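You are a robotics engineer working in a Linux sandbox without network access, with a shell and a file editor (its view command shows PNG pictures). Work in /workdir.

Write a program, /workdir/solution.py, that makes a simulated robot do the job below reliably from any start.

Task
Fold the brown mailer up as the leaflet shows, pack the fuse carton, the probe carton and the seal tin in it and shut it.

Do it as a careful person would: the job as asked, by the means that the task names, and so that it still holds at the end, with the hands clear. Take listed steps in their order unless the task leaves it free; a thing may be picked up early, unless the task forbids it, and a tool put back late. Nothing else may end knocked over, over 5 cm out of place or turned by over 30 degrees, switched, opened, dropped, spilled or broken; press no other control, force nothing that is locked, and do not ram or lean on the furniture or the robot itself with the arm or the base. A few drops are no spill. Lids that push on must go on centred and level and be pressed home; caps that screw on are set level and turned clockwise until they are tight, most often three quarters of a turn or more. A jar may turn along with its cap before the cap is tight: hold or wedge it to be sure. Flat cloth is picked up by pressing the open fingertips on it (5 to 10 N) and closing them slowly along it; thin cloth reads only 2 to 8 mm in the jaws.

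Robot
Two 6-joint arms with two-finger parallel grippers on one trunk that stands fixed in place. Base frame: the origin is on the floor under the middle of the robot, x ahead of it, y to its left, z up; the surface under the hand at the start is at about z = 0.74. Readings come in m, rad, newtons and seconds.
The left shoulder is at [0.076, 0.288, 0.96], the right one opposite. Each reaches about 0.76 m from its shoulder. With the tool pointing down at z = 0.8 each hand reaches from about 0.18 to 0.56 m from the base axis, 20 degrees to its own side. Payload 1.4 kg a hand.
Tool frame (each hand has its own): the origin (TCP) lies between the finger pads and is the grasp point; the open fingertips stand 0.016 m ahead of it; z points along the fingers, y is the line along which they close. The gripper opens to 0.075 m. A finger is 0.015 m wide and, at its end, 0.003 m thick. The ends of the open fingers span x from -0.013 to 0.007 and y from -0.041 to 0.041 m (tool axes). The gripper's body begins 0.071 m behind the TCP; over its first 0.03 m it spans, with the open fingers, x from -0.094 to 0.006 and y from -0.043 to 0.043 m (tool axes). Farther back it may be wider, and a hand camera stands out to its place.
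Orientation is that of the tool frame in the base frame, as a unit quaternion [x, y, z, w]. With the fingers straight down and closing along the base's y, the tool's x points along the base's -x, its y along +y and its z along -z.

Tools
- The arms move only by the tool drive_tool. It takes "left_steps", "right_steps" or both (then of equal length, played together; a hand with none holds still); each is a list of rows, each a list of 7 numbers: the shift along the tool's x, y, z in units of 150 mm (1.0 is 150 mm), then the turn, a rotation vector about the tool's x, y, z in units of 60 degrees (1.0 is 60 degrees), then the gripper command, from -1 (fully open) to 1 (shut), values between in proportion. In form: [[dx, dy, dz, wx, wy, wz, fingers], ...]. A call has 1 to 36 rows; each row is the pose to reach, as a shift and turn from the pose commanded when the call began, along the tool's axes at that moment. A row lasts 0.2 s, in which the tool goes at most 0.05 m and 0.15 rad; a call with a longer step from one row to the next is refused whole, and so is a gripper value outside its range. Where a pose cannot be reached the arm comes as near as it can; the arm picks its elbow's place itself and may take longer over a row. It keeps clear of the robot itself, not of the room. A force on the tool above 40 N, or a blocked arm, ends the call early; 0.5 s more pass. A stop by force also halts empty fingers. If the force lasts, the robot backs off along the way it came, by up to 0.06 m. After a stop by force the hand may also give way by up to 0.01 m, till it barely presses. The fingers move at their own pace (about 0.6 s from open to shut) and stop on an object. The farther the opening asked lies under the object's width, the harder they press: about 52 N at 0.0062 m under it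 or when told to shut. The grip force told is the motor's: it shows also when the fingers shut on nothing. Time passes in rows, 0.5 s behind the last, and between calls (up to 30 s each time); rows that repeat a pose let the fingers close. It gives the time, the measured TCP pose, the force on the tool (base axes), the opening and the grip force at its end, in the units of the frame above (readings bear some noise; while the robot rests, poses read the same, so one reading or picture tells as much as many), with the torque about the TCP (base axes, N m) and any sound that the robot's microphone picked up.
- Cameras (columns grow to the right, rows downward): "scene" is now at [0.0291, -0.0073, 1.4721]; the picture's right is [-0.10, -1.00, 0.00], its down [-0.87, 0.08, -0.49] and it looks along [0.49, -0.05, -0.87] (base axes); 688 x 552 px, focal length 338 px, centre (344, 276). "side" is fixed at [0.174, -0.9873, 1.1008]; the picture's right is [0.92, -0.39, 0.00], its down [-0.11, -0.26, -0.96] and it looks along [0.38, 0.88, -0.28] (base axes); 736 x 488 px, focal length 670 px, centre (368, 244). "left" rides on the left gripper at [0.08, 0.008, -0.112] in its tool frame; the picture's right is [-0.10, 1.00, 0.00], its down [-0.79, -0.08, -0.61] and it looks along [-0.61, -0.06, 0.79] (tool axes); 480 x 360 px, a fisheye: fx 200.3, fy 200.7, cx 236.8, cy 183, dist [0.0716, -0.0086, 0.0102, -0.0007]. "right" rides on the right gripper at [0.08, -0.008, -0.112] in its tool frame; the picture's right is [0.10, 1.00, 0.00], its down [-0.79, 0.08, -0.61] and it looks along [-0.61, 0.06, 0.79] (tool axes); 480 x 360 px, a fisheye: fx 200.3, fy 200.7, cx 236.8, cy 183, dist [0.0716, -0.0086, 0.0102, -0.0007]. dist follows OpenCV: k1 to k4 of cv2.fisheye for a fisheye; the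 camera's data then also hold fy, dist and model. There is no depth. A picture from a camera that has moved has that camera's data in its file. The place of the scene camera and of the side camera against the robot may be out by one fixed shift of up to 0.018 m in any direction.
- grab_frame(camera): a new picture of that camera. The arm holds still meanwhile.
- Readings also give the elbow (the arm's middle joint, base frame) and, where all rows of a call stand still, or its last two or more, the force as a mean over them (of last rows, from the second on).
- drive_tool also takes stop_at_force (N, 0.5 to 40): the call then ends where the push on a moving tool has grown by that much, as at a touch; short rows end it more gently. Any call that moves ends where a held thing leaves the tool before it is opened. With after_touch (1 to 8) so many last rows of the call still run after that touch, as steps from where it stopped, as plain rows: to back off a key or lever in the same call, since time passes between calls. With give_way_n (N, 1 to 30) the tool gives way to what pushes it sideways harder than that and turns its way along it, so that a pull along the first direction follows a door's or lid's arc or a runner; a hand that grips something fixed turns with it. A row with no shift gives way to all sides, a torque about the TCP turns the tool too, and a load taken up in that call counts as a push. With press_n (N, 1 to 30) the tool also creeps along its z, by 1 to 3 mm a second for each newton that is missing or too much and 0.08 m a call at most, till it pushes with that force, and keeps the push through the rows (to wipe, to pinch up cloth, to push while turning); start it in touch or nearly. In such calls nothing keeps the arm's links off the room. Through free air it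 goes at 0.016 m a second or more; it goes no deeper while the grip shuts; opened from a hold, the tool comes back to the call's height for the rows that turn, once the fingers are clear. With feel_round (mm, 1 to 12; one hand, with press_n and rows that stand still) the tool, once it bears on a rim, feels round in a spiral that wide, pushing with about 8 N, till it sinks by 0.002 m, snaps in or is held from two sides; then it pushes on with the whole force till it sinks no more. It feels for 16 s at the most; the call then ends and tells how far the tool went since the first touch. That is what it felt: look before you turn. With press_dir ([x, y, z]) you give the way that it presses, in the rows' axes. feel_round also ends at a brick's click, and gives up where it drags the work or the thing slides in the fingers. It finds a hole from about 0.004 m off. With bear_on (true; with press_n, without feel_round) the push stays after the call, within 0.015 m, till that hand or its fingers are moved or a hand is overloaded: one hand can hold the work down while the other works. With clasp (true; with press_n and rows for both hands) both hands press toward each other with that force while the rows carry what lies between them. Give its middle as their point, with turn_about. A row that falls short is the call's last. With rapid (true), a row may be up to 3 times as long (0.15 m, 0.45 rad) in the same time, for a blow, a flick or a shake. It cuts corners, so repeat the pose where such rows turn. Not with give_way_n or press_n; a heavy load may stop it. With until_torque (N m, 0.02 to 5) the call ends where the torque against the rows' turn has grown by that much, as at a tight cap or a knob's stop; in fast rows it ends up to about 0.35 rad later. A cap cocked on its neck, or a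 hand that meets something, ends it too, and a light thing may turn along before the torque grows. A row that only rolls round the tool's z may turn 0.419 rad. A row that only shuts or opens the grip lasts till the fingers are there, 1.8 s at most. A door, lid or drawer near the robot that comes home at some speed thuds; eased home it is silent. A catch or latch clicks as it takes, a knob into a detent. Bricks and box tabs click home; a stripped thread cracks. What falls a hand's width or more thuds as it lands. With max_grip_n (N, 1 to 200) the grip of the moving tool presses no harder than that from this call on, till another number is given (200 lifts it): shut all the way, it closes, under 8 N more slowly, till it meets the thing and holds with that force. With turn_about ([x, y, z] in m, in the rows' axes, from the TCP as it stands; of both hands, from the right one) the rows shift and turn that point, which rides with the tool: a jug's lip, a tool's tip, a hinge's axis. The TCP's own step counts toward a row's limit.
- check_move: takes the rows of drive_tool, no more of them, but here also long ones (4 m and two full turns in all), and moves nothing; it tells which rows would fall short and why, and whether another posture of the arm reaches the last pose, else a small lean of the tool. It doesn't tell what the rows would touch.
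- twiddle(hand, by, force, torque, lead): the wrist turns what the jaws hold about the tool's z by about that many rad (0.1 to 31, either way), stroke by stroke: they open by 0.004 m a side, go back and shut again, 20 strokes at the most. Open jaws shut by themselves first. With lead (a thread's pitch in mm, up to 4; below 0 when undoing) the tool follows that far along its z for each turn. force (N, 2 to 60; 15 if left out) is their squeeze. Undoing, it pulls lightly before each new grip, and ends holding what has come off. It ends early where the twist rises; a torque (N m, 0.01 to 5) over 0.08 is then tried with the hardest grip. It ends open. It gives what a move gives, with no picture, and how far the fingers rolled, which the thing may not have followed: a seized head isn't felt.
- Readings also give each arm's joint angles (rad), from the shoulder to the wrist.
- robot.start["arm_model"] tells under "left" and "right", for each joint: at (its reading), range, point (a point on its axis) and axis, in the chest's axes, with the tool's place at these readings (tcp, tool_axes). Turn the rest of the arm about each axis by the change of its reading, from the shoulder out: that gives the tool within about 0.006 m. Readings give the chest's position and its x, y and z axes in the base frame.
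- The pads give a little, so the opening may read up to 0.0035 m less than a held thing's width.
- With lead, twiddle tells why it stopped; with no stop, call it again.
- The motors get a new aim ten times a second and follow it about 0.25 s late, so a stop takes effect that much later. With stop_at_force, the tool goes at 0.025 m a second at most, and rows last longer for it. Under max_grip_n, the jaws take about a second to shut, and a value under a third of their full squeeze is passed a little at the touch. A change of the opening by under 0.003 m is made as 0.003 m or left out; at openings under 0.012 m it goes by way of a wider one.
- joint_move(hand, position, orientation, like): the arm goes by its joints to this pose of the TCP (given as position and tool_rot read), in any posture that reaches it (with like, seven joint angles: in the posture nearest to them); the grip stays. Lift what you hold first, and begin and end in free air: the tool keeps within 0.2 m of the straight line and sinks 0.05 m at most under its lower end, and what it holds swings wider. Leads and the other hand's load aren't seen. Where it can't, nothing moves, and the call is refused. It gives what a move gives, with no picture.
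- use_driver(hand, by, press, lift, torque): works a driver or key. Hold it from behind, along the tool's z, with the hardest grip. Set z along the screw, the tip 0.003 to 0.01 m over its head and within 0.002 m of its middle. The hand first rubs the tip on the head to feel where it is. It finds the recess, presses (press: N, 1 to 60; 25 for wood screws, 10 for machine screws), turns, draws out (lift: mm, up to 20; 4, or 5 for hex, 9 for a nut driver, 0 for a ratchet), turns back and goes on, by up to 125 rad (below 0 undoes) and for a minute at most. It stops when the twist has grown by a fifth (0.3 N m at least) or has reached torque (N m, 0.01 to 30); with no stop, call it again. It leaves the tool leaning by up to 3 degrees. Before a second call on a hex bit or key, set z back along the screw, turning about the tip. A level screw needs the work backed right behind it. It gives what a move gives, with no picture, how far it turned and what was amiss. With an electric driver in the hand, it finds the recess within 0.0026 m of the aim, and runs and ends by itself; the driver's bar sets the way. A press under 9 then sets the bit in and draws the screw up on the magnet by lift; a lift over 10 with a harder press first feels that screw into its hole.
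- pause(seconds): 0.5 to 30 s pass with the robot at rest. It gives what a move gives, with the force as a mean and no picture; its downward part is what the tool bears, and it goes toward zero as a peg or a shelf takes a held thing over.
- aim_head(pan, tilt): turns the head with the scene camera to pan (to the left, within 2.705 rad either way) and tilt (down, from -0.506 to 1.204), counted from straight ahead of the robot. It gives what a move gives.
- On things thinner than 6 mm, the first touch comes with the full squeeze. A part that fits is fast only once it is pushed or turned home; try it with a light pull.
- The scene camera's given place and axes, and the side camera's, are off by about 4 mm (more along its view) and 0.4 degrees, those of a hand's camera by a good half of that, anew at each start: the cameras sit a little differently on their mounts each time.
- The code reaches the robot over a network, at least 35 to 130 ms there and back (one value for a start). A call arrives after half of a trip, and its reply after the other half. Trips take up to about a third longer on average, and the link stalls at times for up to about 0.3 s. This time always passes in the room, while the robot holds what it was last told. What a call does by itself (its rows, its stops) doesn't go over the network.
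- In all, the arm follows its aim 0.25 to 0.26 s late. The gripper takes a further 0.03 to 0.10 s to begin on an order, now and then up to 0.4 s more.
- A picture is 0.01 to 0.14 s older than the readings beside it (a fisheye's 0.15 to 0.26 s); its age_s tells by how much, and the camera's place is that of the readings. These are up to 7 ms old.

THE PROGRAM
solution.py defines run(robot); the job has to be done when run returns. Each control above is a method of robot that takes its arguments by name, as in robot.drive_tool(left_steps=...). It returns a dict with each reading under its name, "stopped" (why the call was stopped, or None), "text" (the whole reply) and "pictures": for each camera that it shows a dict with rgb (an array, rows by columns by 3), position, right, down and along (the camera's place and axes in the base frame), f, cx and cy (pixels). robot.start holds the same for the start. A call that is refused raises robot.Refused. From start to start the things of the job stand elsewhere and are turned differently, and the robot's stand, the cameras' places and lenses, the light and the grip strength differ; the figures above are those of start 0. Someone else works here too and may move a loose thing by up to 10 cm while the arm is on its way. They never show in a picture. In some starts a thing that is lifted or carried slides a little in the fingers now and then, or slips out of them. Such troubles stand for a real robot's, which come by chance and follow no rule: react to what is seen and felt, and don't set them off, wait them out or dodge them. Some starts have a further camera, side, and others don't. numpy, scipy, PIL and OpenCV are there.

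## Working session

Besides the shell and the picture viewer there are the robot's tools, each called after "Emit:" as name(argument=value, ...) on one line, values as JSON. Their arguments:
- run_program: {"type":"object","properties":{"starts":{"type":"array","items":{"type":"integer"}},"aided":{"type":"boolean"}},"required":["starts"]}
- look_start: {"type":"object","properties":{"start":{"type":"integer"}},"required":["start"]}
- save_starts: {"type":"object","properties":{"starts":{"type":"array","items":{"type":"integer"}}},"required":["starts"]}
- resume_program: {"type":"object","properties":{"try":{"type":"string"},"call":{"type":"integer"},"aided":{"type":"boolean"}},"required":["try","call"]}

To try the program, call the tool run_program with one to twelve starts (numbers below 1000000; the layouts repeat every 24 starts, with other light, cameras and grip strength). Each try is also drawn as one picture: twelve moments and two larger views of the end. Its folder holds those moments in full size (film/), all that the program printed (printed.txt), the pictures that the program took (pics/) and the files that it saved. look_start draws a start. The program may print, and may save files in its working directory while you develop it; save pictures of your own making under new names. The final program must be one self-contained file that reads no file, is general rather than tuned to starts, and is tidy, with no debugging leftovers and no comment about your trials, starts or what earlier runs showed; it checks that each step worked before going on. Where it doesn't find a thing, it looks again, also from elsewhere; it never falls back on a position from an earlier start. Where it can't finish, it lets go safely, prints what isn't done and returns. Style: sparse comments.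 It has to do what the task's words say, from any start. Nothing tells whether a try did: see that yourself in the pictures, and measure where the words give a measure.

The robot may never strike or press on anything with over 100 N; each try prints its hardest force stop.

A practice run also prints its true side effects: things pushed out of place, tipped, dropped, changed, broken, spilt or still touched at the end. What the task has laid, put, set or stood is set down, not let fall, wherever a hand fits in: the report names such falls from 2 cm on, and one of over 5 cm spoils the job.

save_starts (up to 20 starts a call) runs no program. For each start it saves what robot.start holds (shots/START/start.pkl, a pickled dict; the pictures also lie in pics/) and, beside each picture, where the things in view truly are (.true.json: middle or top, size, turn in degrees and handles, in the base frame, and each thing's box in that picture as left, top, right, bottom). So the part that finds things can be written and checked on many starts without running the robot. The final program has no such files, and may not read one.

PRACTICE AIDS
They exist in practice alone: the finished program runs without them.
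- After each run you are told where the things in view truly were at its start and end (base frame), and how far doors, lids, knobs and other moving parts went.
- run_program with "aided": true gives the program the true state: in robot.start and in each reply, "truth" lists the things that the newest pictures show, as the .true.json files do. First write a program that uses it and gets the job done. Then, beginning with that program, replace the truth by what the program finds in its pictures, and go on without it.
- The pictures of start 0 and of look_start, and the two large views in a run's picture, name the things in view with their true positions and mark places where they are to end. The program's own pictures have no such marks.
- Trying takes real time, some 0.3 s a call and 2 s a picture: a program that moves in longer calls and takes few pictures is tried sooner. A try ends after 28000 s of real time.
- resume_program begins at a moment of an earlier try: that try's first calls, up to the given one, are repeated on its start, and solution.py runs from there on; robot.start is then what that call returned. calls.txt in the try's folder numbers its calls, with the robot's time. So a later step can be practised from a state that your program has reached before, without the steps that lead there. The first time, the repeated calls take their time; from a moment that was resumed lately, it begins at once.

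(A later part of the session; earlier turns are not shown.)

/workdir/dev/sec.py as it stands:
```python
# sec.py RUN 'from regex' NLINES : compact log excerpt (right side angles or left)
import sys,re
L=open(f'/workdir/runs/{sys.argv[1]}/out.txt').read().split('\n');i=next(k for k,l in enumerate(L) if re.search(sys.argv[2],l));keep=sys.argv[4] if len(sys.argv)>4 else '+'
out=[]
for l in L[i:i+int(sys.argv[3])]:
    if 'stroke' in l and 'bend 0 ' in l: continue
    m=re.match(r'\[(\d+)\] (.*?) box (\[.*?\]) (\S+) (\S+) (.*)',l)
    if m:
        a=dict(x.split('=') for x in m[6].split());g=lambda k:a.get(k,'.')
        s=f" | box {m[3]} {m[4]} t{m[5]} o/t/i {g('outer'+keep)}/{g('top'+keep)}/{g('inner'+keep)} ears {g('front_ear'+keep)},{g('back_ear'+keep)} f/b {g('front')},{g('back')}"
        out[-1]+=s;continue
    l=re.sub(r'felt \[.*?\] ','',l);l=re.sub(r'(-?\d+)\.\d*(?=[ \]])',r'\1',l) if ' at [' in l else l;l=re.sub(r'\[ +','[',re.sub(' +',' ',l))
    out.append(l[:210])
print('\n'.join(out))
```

```bash
cd /workdir; python3 dev/sec.py 061_start11 'lift the right side' 62; grep "^== \|^Trying\|   !\[" runs/061_start11/out.txt | cut -c1-160
```

```text
[398] -- lift the right side
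[400] fit m=0.99 s=1.00 n=387 [440.6 4. 739.9] -89.6 | true [434, 10, 741] -89.0 outer+=42~0(42) top+=27~1(26)
[405] fit m=0.99 s=1.00 n=372 [441.1 6. 739.9] -89.8 | true [434, 10, 741] -89.0 
[408] front drawn l at [-100 -39 67] off [0 -0 1] push [1 0 -8] w 0.0 | box [434, 10, 741] -89.0 t0 o/t/i 42/26/6 ears .,. f/b 92,.
[414] fit m=0.98 s=1.00 n=334 [440.7 4.9 739.9] -89.9 | true [434, 10, 741] -89.0 
[417] back drawn l at [-97 35 67 ] off [1 -2 0] push [-0 0 -7] w 0.0 | box [434, 10, 742] -89.0 t0 o/t/i ./26/6 ears .,. f/b .,92
[424] fit m=0.99 s=1.00 n=276 [441. 5.7 739.9] -89.8 | true [434, 10, 741] -89.0 
[429] fit m=0.99 s=1.00 n=337 [440.1 5.9 739.9] -89.9 | true [434, 10, 741] -90.0 front=82~0(82) back=81~0(81) outer+=39~0(nan) top+=28~3(26) inner+=8~3(6)
[432] half r at [55 -11 88] off [4 -3 -7] push [-2 1 -2] w 74.5 | box [434, 10, 741] -90.0 t0 o/t/i 91/53/15 ears 95,95 f/b 80,80
[434] more r at [62 -2 40] off [-0 5 4] push [-0 0 -3] w 37.6 | box [434, 10, 741] -90.0 t0 o/t/i 91/59/80 ears 95,95 f/b 80,80
[436] rolled r at [87 -3 33] off [-3 4 2] push [0 -1 1] w 12.9 | box [434, 10, 741] -90.0 t0 o/t/i 90/59/113 ears 90,90 f/b 81,81
[439] astride r at [88 -23 76] off [-2 -1 4] push [0 1 -2] w 27.0 | box [435, 10, 741] -89.0 t0 o/t/i 90/52/110 ears 90,90 f/b 81,81
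[441] shut r at [94 -22 74] off [-0 -0 2] push [-1 1 -6] w 8.4 | box [435, 11, 741] -89.0 t0 o/t/i 90/57/123 ears 90,90 f/b 82,82
[443] pressed r at [94 -25 69] off [-1 -3 -2] push [-2 0 -29] w 8.4 | box [435, 11, 741] -89.0 t0 o/t/i 90/59/120 ears 90,90 f/b 82,82
[450] front drawn l at [-100 -47 69] off [2 -9 3 ] push [2 2 -10] w 0.0 | box [435, 11, 741] -89.0 t0 o/t/i 90/60/119 ears 90,90 f/b 82,82
 ![456] stopped in row 9 (left hand): the arm was blocked; the commanded pose is now the measured one
 stop left tip [498. 80. 813.] aim [485. 84. 805.] cmd [414. 103. 730.] q [15. 35. 127. -37. 50. -43.] qc [16. 38. 131. -23. 51. -41.] furn 23 stand 389 fix 157 other 109 ['seat', 'right_wall', 'bear']
[460] back drawn l at [-100 44 68] off [-2 7 1] push [-0 -2 -5] w 0.0 | box [438, 12, 741] -90.0 t0 o/t/i 90/61/119 ears 90,90 f/b .,83
[462] eased r at [91 -24 67] off [-2 -2 -4] push [-1 -0 -27] w 12.5 | box [438, 12, 741] -90.0 t0 o/t/i 90/70/107 ears 90,90 f/b .,91
[464] pressed r at [91 -24 67] off [-3 -2 -4] push [-1 -0 -27] w 12.5 | box [438, 12, 741] -90.0 t0 o/t/i 90/69/107 ears 90,90 f/b .,91
[466] eased r at [91 -24 67] off [-3 -2 -4] push [-1 -0 -27] w 12.5 | box [438, 12, 741] -90.0 t0 o/t/i 90/69/107 ears 90,90 f/b .,91
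[468] pressed r at [91 -23 67] off [-4 -1 -4] push [-1 -0 -27] w 12.2 | box [438, 12, 741] -90.0 t0 o/t/i 90/70/107 ears 90,90 f/b .,91
[476] front drawn l at [-101 -38 68] off [1 0 1] push [1 0 -8] w 0.0 | box [438, 12, 741] -89.0 t0 o/t/i 90/69/110 ears 90,90 f/b 91,91
[483] back drawn l at [-105 16 42] off [-7 -21 -24] push [-0 -0 -2] w 0.0 | box [438, 12, 741] -89.0 t0 o/t/i 90/70/110 ears 90,90 f/b .,91
[485] eased r at [90 -24 67] off [-3 -2 -4] push [-1 -0 -26] w 12.5 | box [438, 12, 742] -89.0 t0 o/t/i 90/70/107 ears 90,90 f/b .,91
[487] pressed r at [92 -24 67] off [-3 -2 -4] push [-1 -0 -26] w 9.9 | box [437, 12, 742] -89.0 t0 o/t/i 90/69/110 ears 90,90 f/b .,91
[489] eased r at [89 -24 67] off [-4 -2 -4] push [-1 -1 -26] w 12.9 | box [436, 13, 741] -88.0 t0 o/t/i 90/70/109 ears 90,90 f/b .,91
[491] pressed r at [91 -24 67] off [-4 -2 -4] push [-1 -1 -26] w 8.7 | box [436, 14, 742] -88.0 t0 o/t/i 90/70/110 ears 90,90 f/b .,91
[498] front drawn l at [-102 -48 68] off [0 -10 2] push [2 2 -9] w 0.0 | box [436, 14, 742] -88.0 t0 o/t/i 90/70/110 ears 90,90 f/b 87,91
[505] back drawn l at [-104 10 35] off [-6 -27 -31] push [-0 0 -1] w 0.0 | box [435, 14, 741] -88.0 t0 o/t/i 90/71/110 ears 90,90 f/b .,91
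[507] eased r at [89 -24 67] off [-4 -2 -4] push [-1 -0 -26] w 12.9 | box [435, 14, 741] -88.0 t0 o/t/i 90/70/109 ears 90,90 f/b .,91
[509] pressed r at [90 -24 67] off [-5 -2 -4] push [-1 -0 -26] w 10.3 | box [435, 14, 741] -88.0 t0 o/t/i 90/69/110 ears 90,90 f/b .,91
[511] eased r at [89 -24 67] off [-5 -2 -4] push [-1 -1 -26] w 13.3 | box [435, 14, 741] -88.0 t0 o/t/i 90/70/109 ears 90,90 f/b .,91
[514] -- roll the right side in
 ![515] stopped in row 3 (right hand): the held thing left the tool; the commanded pose is now the measured one
== FAILED the right side Failed('the mailer does not look as it should')
   ![456] stopped in row 9 (left hand): the arm was blocked; the commanded pose is now the measured one
   ![515] stopped in row 3 (right hand): the held thing left the tool; the commanded pose is now the measured one
== FAILED the right side Failed('the mailer does not look as it should')
```

```bash
cd /workdir; ls runs/058_start11/ | head -40; ls runs/057_start11/fit* | head -40; cat dev/mm.py
```

```text
calls.txt
film
film.png
fit_345_left.jpg
fit_345_scene.jpg
fit_364_left.jpg
fit_364_scene.jpg
fit_370_left.jpg
fit_370_scene.jpg
fit_374_left.jpg
fit_374_scene.jpg
fit_393_left.jpg
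fit_393_scene.jpg
fit_399_left.jpg
fit_399_scene.jpg
fit_405_left.jpg
fit_405_scene.jpg
fit_411_left.jpg
fit_411_scene.jpg
fit_415_left.jpg
fit_415_scene.jpg
fit_434_left.jpg
fit_434_scene.jpg
fit_440_left.jpg
fit_440_scene.jpg
out.txt
pics
printed.txt
solution.py
runs/057_start11/fit_348_left.jpg
runs/057_start11/fit_348_scene.jpg
runs/057_start11/fit_363_right.jpg
runs/057_start11/fit_363_scene.jpg
runs/057_start11/fit_376_right.jpg
runs/057_start11/fit_376_scene.jpg
runs/057_start11/fit_389_right.jpg
runs/057_start11/fit_389_scene.jpg
runs/057_start11/fit_402_right.jpg
runs/057_start11/fit_402_scene.jpg
runs/057_start11/fit_415_right.jpg
runs/057_start11/fit_415_scene.jpg
runs/057_start11/fit_426_right.jpg
runs/057_start11/fit_426_scene.jpg
runs/057_start11/fit_431_left.jpg
runs/057_start11/fit_431_scene.jpg
runs/057_start11/fit_434_left.jpg
runs/057_start11/fit_434_scene.jpg
runs/057_start11/fit_444_left.jpg
runs/057_start11/fit_444_scene.jpg
runs/057_start11/fit_448_left.jpg
runs/057_start11/fit_448_scene.jpg
runs/057_start11/fit_452_left.jpg
runs/057_start11/fit_452_scene.jpg
runs/057_start11/fit_456_left.jpg
runs/057_start11/fit_456_scene.jpg
runs/057_start11/fit_460_left.jpg
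runs/057_start11/fit_460_scene.jpg
runs/057_start11/fit_465_left.jpg
runs/057_start11/fit_465_scene.jpg
runs/057_start11/fit_468_left.jpg
runs/057_start11/fit_468_scene.jpg
runs/057_start11/fit_478_left.jpg
runs/057_start11/fit_478_scene.jpg
runs/057_start11/fit_490_right.jpg
runs/057_start11/fit_490_scene.jpg
runs/057_start11/fit_526_scene.jpg
runs/057_start11/fit_529_left.jpg
runs/057_start11/fit_529_scene.jpg
runs/057_start11/fit_532_left.jpg
# mm.py cols width RUN/NAME[:crop] ...  (RUN like 048_start23, NAME a prefix in pics/ or the run folder)
import sys,glob,cv2,numpy as np,os
cols,w=int(sys.argv[1]),int(sys.argv[2]);ims=[];out='/workdir/pics/m.png'
if os.path.exists(out): os.remove(out)
for a in sys.argv[3:]:
    a,_,c=a.partition(':');r,n=a.split('/',1)
    fs=sorted(glob.glob(f'/workdir/runs/{r}/pics/{n}*.png'))or sorted(glob.glob(f'/workdir/runs/{r}/{n}*.[pj][np]g'))
    if not fs: print('missing',a)
    for f in fs:
        im=cv2.imread(f)
        if c: x0,y0,x1,y1=map(int,c.split(','));im=im[y0:y1,x0:x1]
        im=cv2.resize((255*(im/255)**.8).astype('u1'),(w,int(w*im.shape[0]/im.shape[1])),interpolation=cv2.INTER_CUBIC if im.shape[1]<w else cv2.INTER_AREA)
        cv2.putText(im,f.split('start')[-1].replace('/pics','')[:-4],(3,14),0,.5,(0,0,255),1);ims.append(im)
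h=max(i.shape[0] for i in ims);W=np.zeros((h*-(-len(ims)//cols),cols*w,3),'u1')
for i,im in enumerate(ims): W[i//cols*h:i//cols*h+im.shape[0],i%cols*w:i%cols*w+w]=im
cv2.imwrite(out,W);print(len(ims),W.shape)
```

```bash
cd /workdir; python3 dev/sec.py 057_start11 'lift the right side' 46 | cut -c1-200; sed -n '/def hold_ears/,/def grip/p' dev/src_0800/h_fold.py
```

```text
[424] -- lift the right side
[426] fit m=0.92 s=1.00 n=378 [440.2 3.8 739.9] -89.6 | true [434, 10, 741] -89.0 front=98~1(70) outer+=41~0(41) top+=27~1(24)
[431] fit m=0.98 s=1.00 n=389 [441.1 5.9 739.9] -89.9 | true [434, 10, 741] -89.0 front=71~0(nan) back=76~0(nan)
[434] fit m=0.98 s=1.00 n=353 [441.1 5.2 739.9] -89.8 | true [434, 10, 741] -89.0 
[437] one ear l at [-106 -30 66] off [-1 4 -0] push [0 -0 -6] w 73.0 | box [434, 10, 741] -89.0 t0 o/t/i 41/24/7 ears .,. f/b 92,75
[439] on ears l at [-104 7 72] off [0 3 3] push [-0 -0 -16] w 72.6 | box [434, 10, 741] -89.0 t0 o/t/i 41/24/7 ears .,. f/b 92,75
[441] ears held l at [-102 1 70] off [2 4 4] push [-0 -0 -18] w 59.3 | box [434, 10, 741] -89.0 t0 o/t/i ./24/7 ears .,. f/b 86,86
[444] fit m=0.95 s=1.00 n=265 [441. 5.2 739.9] -89.8 | true [434, 10, 741] -89.0 front=87~1(86) back=86~0(86)
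[445] ears held l at [-102 0 70 ] off [2 4 3] push [0 -0 -18] w 55.9 | box [434, 10, 742] -89.0 t0 o/t/i ./24/7 ears .,. f/b 85,88
[448] fit m=0.95 s=0.99 n=257 [441.2 5. 739.9] -89.8 | true [434, 10, 742] -89.0 front=85~1(85) back=88~0(88)
[449] ears held l at [-103 -0 68] off [1 1 2] push [0 -0 -18] w 52.1 | box [434, 10, 742] -89.0 t0 o/t/i ./24/7 ears .,. f/b 85,91
[452] fit m=0.97 s=0.99 n=250 [441.3 5. 739.9] -89.8 | true [434, 10, 742] -89.0 front=85~1(85) back=91~0(91)
[453] ears held l at [-103 -1 68] off [2 -3 2 ] push [0 0 -18] w 52.4 | box [434, 10, 741] -89.0 t0 o/t/i ./24/7 ears .,. f/b 84,92
[456] fit m=0.95 s=0.99 n=252 [441.3 5.4 739.9] -89.8 | true [434, 10, 741] -89.0 front=86~1(84) back=92~0(92)
[457] ears held l at [-102 -2 69] off [2 -9 2] push [1 0 -19] w 54.7 | box [434, 10, 741] -89.0 t0 o/t/i ./24/7 ears .,. f/b 82,92
[460] fit m=0.94 s=0.99 n=255 [441.3 5.4 739.9] -89.8 | true [434, 10, 741] -89.0 front=84~1(82) back=93~0(92)
[465] fit m=0.98 s=1.00 n=399 [447.9 6.1 739.9] -90.8 | true [442, 10, 741] -90.0 front=82~0(nan) back=80~0(nan)
[468] fit m=0.98 s=1.00 n=317 [448.5 5.2 739.9] -90.8 | true [442, 10, 741] -90.0 
[471] one ear l at [-98 29 66] off [1 -3 -0] push [0 0 -7] w 73.0 | box [442, 10, 742] -90.0 t0 o/t/i ./24/7 ears .,. f/b 82,90
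[473] on ears l at [-98 -11 68] off [1 -5 0] push [0 0 -17] w 73.0 | box [442, 10, 741] -90.0 t0 o/t/i ./24/7 ears .,. f/b 81,92
[475] ears held l at [-99 -11 67] off [0 -9 0] push [1 1 -18] w 66.1 | box [442, 10, 742] -90.0 t0 o/t/i ./24/7 ears .,. f/b 84,87
[478] fit m=0.92 s=1.00 n=259 [448.5 5.5 739.9] -90.4 | true [442, 10, 742] -90.0 front=87~1(84) back=87~0(87)
[481] top up r at [86 -11 85] off [-1 -3 -3] push [-0 -0 -0] w 0.0 | box [442, 10, 742] -90.0 t0 o/t/i 90/32/8 ears 90,90 f/b .,.
[483] top loaded r at [82 -11 73] off [3 -3 -9] push [-2 -0 -4] w 0.0 | box [442, 10, 741] -90.0 t0 o/t/i 90/74/13 ears 90,90 f/b .,.
[485] top broken r at [71 -17 51] off [-4 -9 -11] push [1 -1 -3] w 0.0 | box [442, 10, 741] -90.0 t0 o/t/i 90/91/43 ears 90,90 f/b 84,.
[490] fit m=0.99 s=1.00 n=308 [448. 5.3 739.9] -90.4 | true [442, 10, 742] -90.0 front=84~0(84) back=87~0(87) outer+=49~1(nan) inner+=18~2(21)
[493] half r at [47 -9 62] off [2 -1 -1] push [-0 0 -3] w 69.2 | box [442, 10, 741] -90.0 t0 o/t/i 86/73/34 ears 112,89 f/b 86,.
[495] more r at [71 -10 25] off [0 -2 -4] push [0 -0 0] w 30.4 | box [444, 12, 741] -89.0 t0 o/t/i 88/73/86 ears 89,89 f/b 88,.
[497] rolled r at [84 -9 28] off [-6 -1 -1] push [1 -0 2] w 14.1 | box [444, 12, 743] -89.0 t1 o/t/i 90/70/104 ears 90,90 f/b 87,.
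[500] astride r at [86 -22 74] off [-4 -0 2] push [0 1 -0] w 27.0
    def hold_ears(self, arm, m):
        """Rights the front and back walls by their ears on one side, and keeps them so."""
        for force in (16, 18):
            if arm.engaged:
                self.withdraw(arm, 35 * EZ)
                self.box = self.box.but({"front": 75, "back": 80})
                self.look("scene", arm.name, loose={"front": 8, "back": 8})
            way = self.ear_way(m, force)
            self.approach(arm, way[0], 30 * EZ)
            self.arrive(arm, way[0].but(force=-4 * EZ), speed=20)
            self.bear(arm, *way, speed=8, still=3)
            self.note("ears held", arm)
            self.box = self.box.but({"front": 87, "back": 87})
            angles = self.look("scene", arm.name, loose={"front": 5, "back": 5}).angles
            if min(angles["front"], angles["back"]) > 87:
                break

    def grip(self, arm, force):
```

```bash
cd /workdir; cat solution.py; wc -l dev/src/*.py; cat dev/src/h_fold.py
```

```text
exec(open('/workdir/dev/harness.py').read())
def run(robot): drive(robot,9,12,cp='055_start11/cp_9',prepare=lambda job:setattr(job,'box',job.box.but({'front':72})))
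   180 dev/src/a_geom.py
   110 dev/src/b_card.py
   130 dev/src/c_body.py
   207 dev/src/d_vision.py
   181 dev/src/e_find.py
   315 dev/src/e_motion.py
    61 dev/src/f_eyes.py
   297 dev/src/g_bench.py
   272 dev/src/h_fold.py
   111 dev/src/j_close.py
   211 dev/src/k_pack.py
   389 dev/src/z_job.py
  2464 total


LIMIT = 140.0
WALLS = ("front", "back")
PALM_EDGE = (3, 0, -58)


def finger(place, R, inward, width, toward, force=(0, 0, 0)):
    """The aim that puts the inner edge of the open gripper's outer fingertip at a place."""
    corner = -2.5 + 8.5 * np.tanh(6 * R[:, 0] @ toward)
    return aim_at(place, R, width, (corner, -np.sign(R[:, 1] @ inward) * width / 2, 16), force)


def rolled(m):
    return {name + SIDE[m]: 90.0 for name in ("outer", "top", "inner", "front_ear", "back_ear")}


class Folder(Bench):
    """The ways of holding, lifting and folding the card.

    A stance gives the hand's heading, its lean from the vertical and the side of its camera, in the mailer's
    frame; mirror is -1 where the mailer's left and right are to be swapped."""

    def axes(self, mirror, *stances):
        def way(angle):
            return self.box.dir(mirror * cosd(angle), sind(angle))

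        return [pointing(way(heading), lean, way(camera)) for heading, lean, camera in stances]

    def hold(self, arm, x, y, keys, force, *shapes):
        """Presses the card onto the bench at a place, clear of the shapes that the mailer is to take."""
        place = self.box.at(x, y, 2 * HALF)
        if arm.engaged and np.linalg.norm(arm.spot() - place) < 12:
            return
        self.park(self.rig.other(arm))
        self.free(arm)
        aim, = self.stroke(arm, [(lambda R: fingertip(place, R, -EZ), self.around(arm, *shapes))], keys, want=0)
        self.approach(arm, aim, 30 * unit(EZ - aim.T[:3, 2]))
        self.bear(arm, aim, aim.but(force=-force * EZ))

    def bear(self, arm, *way, speed=40, **options):
        """Goes through aims and presses as they say, or as hard as the arm will."""
        for share in (1, 0.85, 0.7):
            if self.move(arm, *[aim.but(force=share * aim.force) for aim in way], speed=speed, **options):
                return
            way = way[-1:]
        raise Failed(f"the {arm.name} hand cannot hold the card down")

    def brace(self, arm, push):
        """Lets the other hand, if it holds the card down, lean against a push that this one is to make."""
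        holder = self.rig.other(arm)
        if holder.aim.force[2] < -5:
            self.bear(holder, holder.aim.but(force=holder.aim.force * EZ - 0.4 * push * (1, 1, 0)))

    def pry(self, arm, panel, edge, angles, push, keys):
        """Lifts a lying panel by friction: a fingertip bears on its edge and takes it up until its creases give."""
        flat = self.box
        inward = -flat.dir(*PANELS[panel][2])
        stations = []
        for t in np.linspace(0, 1, 7) ** 1.3:
            box = flat.but({k: flat.angles[k] + t * (a - flat.angles[k]) for k, a in angles.items()})
            F = box.frames()[panel]
            force = push * min(1, 1.75 - 1.25 * t) * (-F[:3, :3] @ vec(*PANELS[panel][2], 0) + 0.25 * min(1, 2.5 * t) * F[:3, 2])
            stations.append((partial(finger, apply(F, (*edge, 0.5)), inward=inward, width=45, toward=-EZ, force=force),
                             self.around(arm, box, touched=[name for k in angles for name in offspring(k)])))
        way = self.stroke(arm, stations, keys, freedom=(0, 0.5, 0))
        first = way[0].but(force=-3 * EZ)
        self.approach(arm, first.shifted(-7 * inward), 25 * EZ)
        self.move(arm, first.shifted(-7 * inward), speed=20)
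        self.brace(arm, push * inward)
        self.move(arm, first.shifted(4 * inward), first.shifted(4 * inward).but(force=4.5 * inward - 3 * EZ), speed=20)
        self.note("pry in", arm)
        miss = arm.spot() - first.spot()
        if miss @ inward < 9:
            way = [aim.shifted(miss) for aim in way]
            self.move(arm, way[0].but(force=way[0].force - 2 * EZ), *way[1:], speed=40)
            self.note("pry up", arm)
        off = arm.aim.but(force=(0, 0, 0))
        self.move(arm, off, off.shifted(-12 * unit(arm.aim.force) + 4 * EZ), speed=50)
        self.brace(arm, np.zeros(3))
        self.withdraw(arm, 10 * EZ - 40 * inward)
        self.box = flat.but({k: max(flat.angles[k], 0.5 * (a - 18)) for k, a in angles.items()})

    def resistance(self, box, crease, panel, spot):
        """The push on a panel that keeps its crease folded as in box."""
        point, axis = crease_line(crease)
        frames = box.frames()
        normal, F = frames[panel][:3, 2], frames[crease]
        lever = cross(apply(frames[panel], (*spot, 0)) - apply(F, point), normal) @ (F[:3, :3] @ axis)
        strain = np.clip((box.angles[crease] - self.box.angles[crease]) / 28, 0, 1)
        return strain * (0.45 + 0.011 * box.angles[crease]) * crease_length(crease) / max(lever, 40) * normal

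    def sweep_way(self, arm, crease, panel, spot, angles, keys, bent=None):
        """Aims for the shut fingertips that push a panel round its crease through the given angles."""
        stations = []
        for a in angles:
            box = self.box.but({crease: a} | (bent or {}))
            F, force = box.frames()[panel], self.resistance(box, crease, panel, spot)
            stations.append((partial(fingertip, apply(F, (*spot, 0)), toward=F[:3, 2], force=force),
                             self.around(arm, box, touched=offspring(crease))))
        return self.stroke(arm, stations, keys)

    def crease(self, arm, crease, panel, spot, keys, dwell, end=LIMIT, bent=None, drag=0.0):
        """Folds a panel as far as it goes and keeps it there, so that it springs back to about upright."""
        angles = np.linspace(self.box.angles[crease] - 6, end, 12)
        way = self.sweep_way(arm, crease, panel, spot, angles, keys, bent)
        way = [aim.but(force=aim.force - drag * np.linalg.norm(aim.force) * EZ) for aim in way]
        out = unit(way[0].spot() - way[1].spot()) - way[0].T[:3, 2]
        self.approach(arm, way[0], 22 * unit(out * (1, 1, 0) + max(out[2], 0) * EZ))
        self.fold_along(arm, way, angles, crease, dwell)

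    def fold_along(self, arm, way, angles, crease, dwell):
        if np.linalg.norm(way[-1].force) > 4:
            self.brace(arm, way[-4].force)
        self.move(arm, *way, way[-1].but(force=1.2 * way[-1].force), speed=60)
        self.note("creased", arm)
        for seconds in np.diff(np.r_[np.arange(0, dwell, 30), dwell]):
            self.rig.take(self.robot.pause(seconds=float(seconds)))
        rest = 0.6 * angles[-1] - 8 + 0.9 * np.sqrt(dwell)
        back = [aim.but(force=aim.force * max(a - rest, 0) / (angles[-1] - rest))
                for aim, a in zip(way, angles) if a > rest - 22]
        self.move(arm, *back[::-1], speed=80)
        self.box = self.box.but({crease: rest})
        self.withdraw(arm)

    def get_under(self, arm, crease, panel, spot, angles, keys, bent=None, widths=36):
        """Slips the open gripper's outer finger under a raised edge; gives the aims that take it round a crease.

        Other creases bend on the way, to one angle or to one for each aim."""
        inward, stations, bent = -self.box.dir(*PANELS[panel][2]), [], bent or {}
        shares = np.minimum(1, (angles - angles[0]) / 25)
        shapes = {crease: angles} | {k: self.box.angles[k] * (1 - shares) + b * shares for k, b in bent.items()}
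        for width, *shape in np.broadcast(widths, *shapes.values()):
            box = self.box.but(dict(zip(shapes, shape)))
            F = box.frames()[panel]
            force = max((self.resistance(box, k, panel, spot) for k in shapes), key=np.linalg.norm)
            place = apply(F, (*spot, 0 if stations else -10))
            place[2] = max(place[2], BENCH + 4)
            stations.append((partial(finger, place, inward=inward, width=width, toward=F[:3, 2] - EZ, force=force),
                             self.around(arm, box, touched=offspring(crease))))
        way = self.stroke(arm, stations, keys, freedom=(0.5, 0.5, 0.5))
        outside = way[0].shifted(-26 * inward + 2 * EZ)
        self.approach(arm, outside, 25 * EZ - 10 * inward)
        self.move(arm, outside, way[0], speed=30)
        self.note("under", arm)
        return way

    def leaning(self, m, inward, rearward):
        """Axes for a hand at a side wall, its fingers tilted toward the middle and toward the lid."""
        return axes(self.box.dir(-m * np.tan(np.radians(inward)), np.tan(np.radians(rearward)), -1), self.box.dir(0, -1))

    def side_shape(self, arm, m, rise, first, second):
        """The inner wall's frame with a side folded so, and the things around the hand then."""
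        outer, top, inner, *ears = rolled(m)
        box = self.box.but({outer: rise, top: first, inner: second} | {k: max(rise, self.box.angles[k]) for k in ears})
        return box.frames()[inner], self.around(arm, box, touched=rolled(m))

    def roll_way(self, arm, m):
        """Aims with which the inner finger rolls a side's inner wall over the ears while the outer one backs the wall."""
        up, first, second = (self.box.angles[k] for k in list(rolled(m))[:3])
        course = [(up - 9, first - 3, second - 3)] + [(up + t * (88 - up), first + 20 * t, second + 12 * t) for t in np.linspace(0, 1, 4)]
        risen = min(first + second + 32, 155)
        for fold in np.linspace(risen, 180, 7)[1:]:
            top = np.interp(fold, (risen, 160, 180), (first + 20, 80, 64))
            course.append((90, top, fold - top))

        def straddle(place, backing, force, R):
            across = R[:, 1] * np.sign(R[:, 1] @ self.box.dir(m, 0))
            width = np.clip(((backing - place) @ across).max(), 0, OPEN)
            return finger(place, R, self.box.dir(m, 0), width, -EZ, force)

        stations, keys = [], []
        for rise, top, inner in course:
            (F, things), turn = self.side_shape(arm, m, rise, top, inner), rise + top + inner
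            place = apply(F, (m * (INNER_X + np.interp(turn, (195, 270), (50, 42))), -8, 0))
            wall, clear = self.box.but({"outer" + SIDE[m]: rise}), np.interp(turn, (150, 180, 240), (90, 16, 0))
            backing = [wall.on("outer" + SIDE[m], m * (FLOOR_X + h), -8, -clear) for h in (min(place[2] - BENCH, WALL), WALL + 1)]
            force = np.interp(rise - up, (0, 30), (0, 1)) * np.interp(turn, (115, 200), (1.5, 3)) * F[:3, 2]
            stations.append((partial(straddle, place, np.array(backing), force if turn < 180 else force * EZ), things))
            keys.append(self.leaning(m, np.interp(turn, (55, 143, 210, 270), (53, 27, 3, -5)), 34))
        return self.stroke(arm, stations, keys[::5], freedom=(0.3, 0.5, 0.2))

    def roll_in(self, arm, m):
        """Rolls a side's inner wall over the ears; tells whether the jaws have ended astride the wall."""
        way = self.roll_way(arm, m)
        self.approach(arm, way[0], 25 * unit(way[0].spot() - way[1].spot() + 5 * EZ))
        for part, tag in ((way[:5], "half"), (way[5:9], "more"), (way[9:], "rolled")):
            done = self.move(arm, *part, speed=40, still=2)
            self.note(tag, arm)
            if not done:
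                return False
        return True

    def astride(self, arm, wall, width, force=0.0, lift=0.0):
        """The aim for jaws astride the front wall (0) or a rolled side (1 or -1), with the palm on its top."""
        if wall:
            place, heading = (wall * (100.5 - np.clip(width, 10, 18) / 2), -22), (0, 1)
        else:
            place, heading = (-arm.side * 55, -FLOOR_Y - WALL * cosd(self.box.angles["front"])), (arm.side, 0)
        way = self.box.dir(*heading)
        return aim_at(self.box.at(*place, WALL + 4 + lift), pointing(way, 38, -way), width, PALM_EDGE, -force * self.box.dir(0.1 * wall, 0, 1))

    def hold_wall(self, arm, wall, goal=None):
        """Takes a wall in the jaws, slides the mailer to a pose if one is given, and presses it on the bench."""
        above = self.astride(arm, wall, 36.0)
        self.approach(arm, above, 55 * EZ - 30 * above.T[:3, 2])
        self.arrive(arm, self.astride(arm, wall, 0.0, 0, 3), still=5, max_grip_n=25, within=16)
        if goal is not None:
            way = []
            for T in swing(self.box.T, goal):
                self.box = self.box.but(T=T)
                way.append(self.astride(arm, wall, 0.0, 0, 3))
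            self.move(arm, *way, speed=70)
        self.move(arm, self.astride(arm, wall, 0.0, 13), speed=30, still=2)

    def seat(self, arm, m):
        """With the jaws astride a rolled side, squeezes and eases it under the palm till its tabs drop in.

        On the first side the ears stand too high for that, so the other hand draws their walls in while the jaws clamp them."""
        locked, first = self.rig.clicks + 2, self.box.angles["outer" + SIDE[-m]] < 80
        self.move(arm, arm.aim.but(width=max(arm.aim.width, 27.0)), speed=30, still=2)
        self.arrive(arm, self.astride(arm, m, 27.0, 0, 10), self.astride(arm, m, 27.0), speed=30, within=16)
        self.note("astride", arm)
        self.arrive(arm, self.astride(arm, m, 20.0, 4), self.astride(arm, m, 0.0, 4), speed=30, still=5, max_grip_n=200)
        self.note("shut", arm)
        if not 5 < arm.width < 14:
            raise Failed("the wall is not in the jaws")
        self.box = self.box.but(rolled(m))
        for turn in range(12):
            self.bear(arm, self.astride(arm, m, 13.0 * (turn % 2), 28), speed=30, still=4, max_grip_n=12)
            self.note("eased" if turn % 2 else "pressed", arm)
            if self.rig.clicks >= locked:
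                break
            for wall in WALLS if first and turn % 4 == 0 else ():
                self.right_wall(self.rig.other(arm), -m, wall, 0.3)
        self.free(arm)

    def right_wall(self, arm, m, wall, pull):
        """Draws the front or back wall upright with the shut fingers, which bear across its ear at one side."""
        ear, side, stations = wall + "_ear" + SIDE[m], 1 if wall == "back" else -1, []
        for push, angle in zip((5, 10, 10, 10), np.linspace(min(self.box.angles[wall], 82), 90, 4)):
            box = self.box.but({wall: angle})
            place, force = box.on(ear, m * (EAR_X + 24), side * 126.5, HALF), push * box.dir(0, -pull * side, -1)
            stations.append((partial(aim_at, place, width=0.0, point=(6, 0, -4), force=force), self.around(arm, box, touched=[ear, wall])))
        way = self.stroke(arm, stations, self.axes(-m, (12 + 12 * side, 68, 192 + 12 * side)), want=8)
        self.approach(arm, way[0], 25 * EZ)
        self.bear(arm, *way, speed=20, still=2)
        self.move(arm, way[-1].but(force=-6 * EZ))
        self.note(wall + " drawn", arm)
        self.box = self.box.but({wall: 82})

    def grip(self, arm, force):
        self.rig.move({arm: [arm.aim.but(width=0.0)]}, speed=50, still=6, max_grip_n=force)

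    def let_go(self, arm, width):
        self.rig.move({arm: [arm.aim.but(width=width)]}, speed=50, still=2, max_grip_n=200)

    def lead_by_tuck(self, arm, goal):
        """Takes the upright tuck flap in the jaws and slides the mailer to a pose by it."""
        m = arm.side
        hand = pose((-m * 62, 292, HALF), axes(vec(m * sind(57), -cosd(57), 0), vec(-m * cosd(57), -sind(57), 0)))
        boxes = [self.box.but(T=T) for T in swing(self.box.T, goal)]
        way = [Aim(box.frames()["tuck"] @ hand, 0.0) for box in boxes]
        self.approach(arm, way[0].but(width=50.0), -55 * way[0].T[:3, 2])
        self.grip(arm, 20)
        self.move(arm, *way[1:], speed=90)
        self.box = boxes[-1]
        self.let_go(arm, 50.0)
        self.withdraw(arm, -55 * arm.aim.T[:3, 2])

    def note(self, *words):
        pass
```

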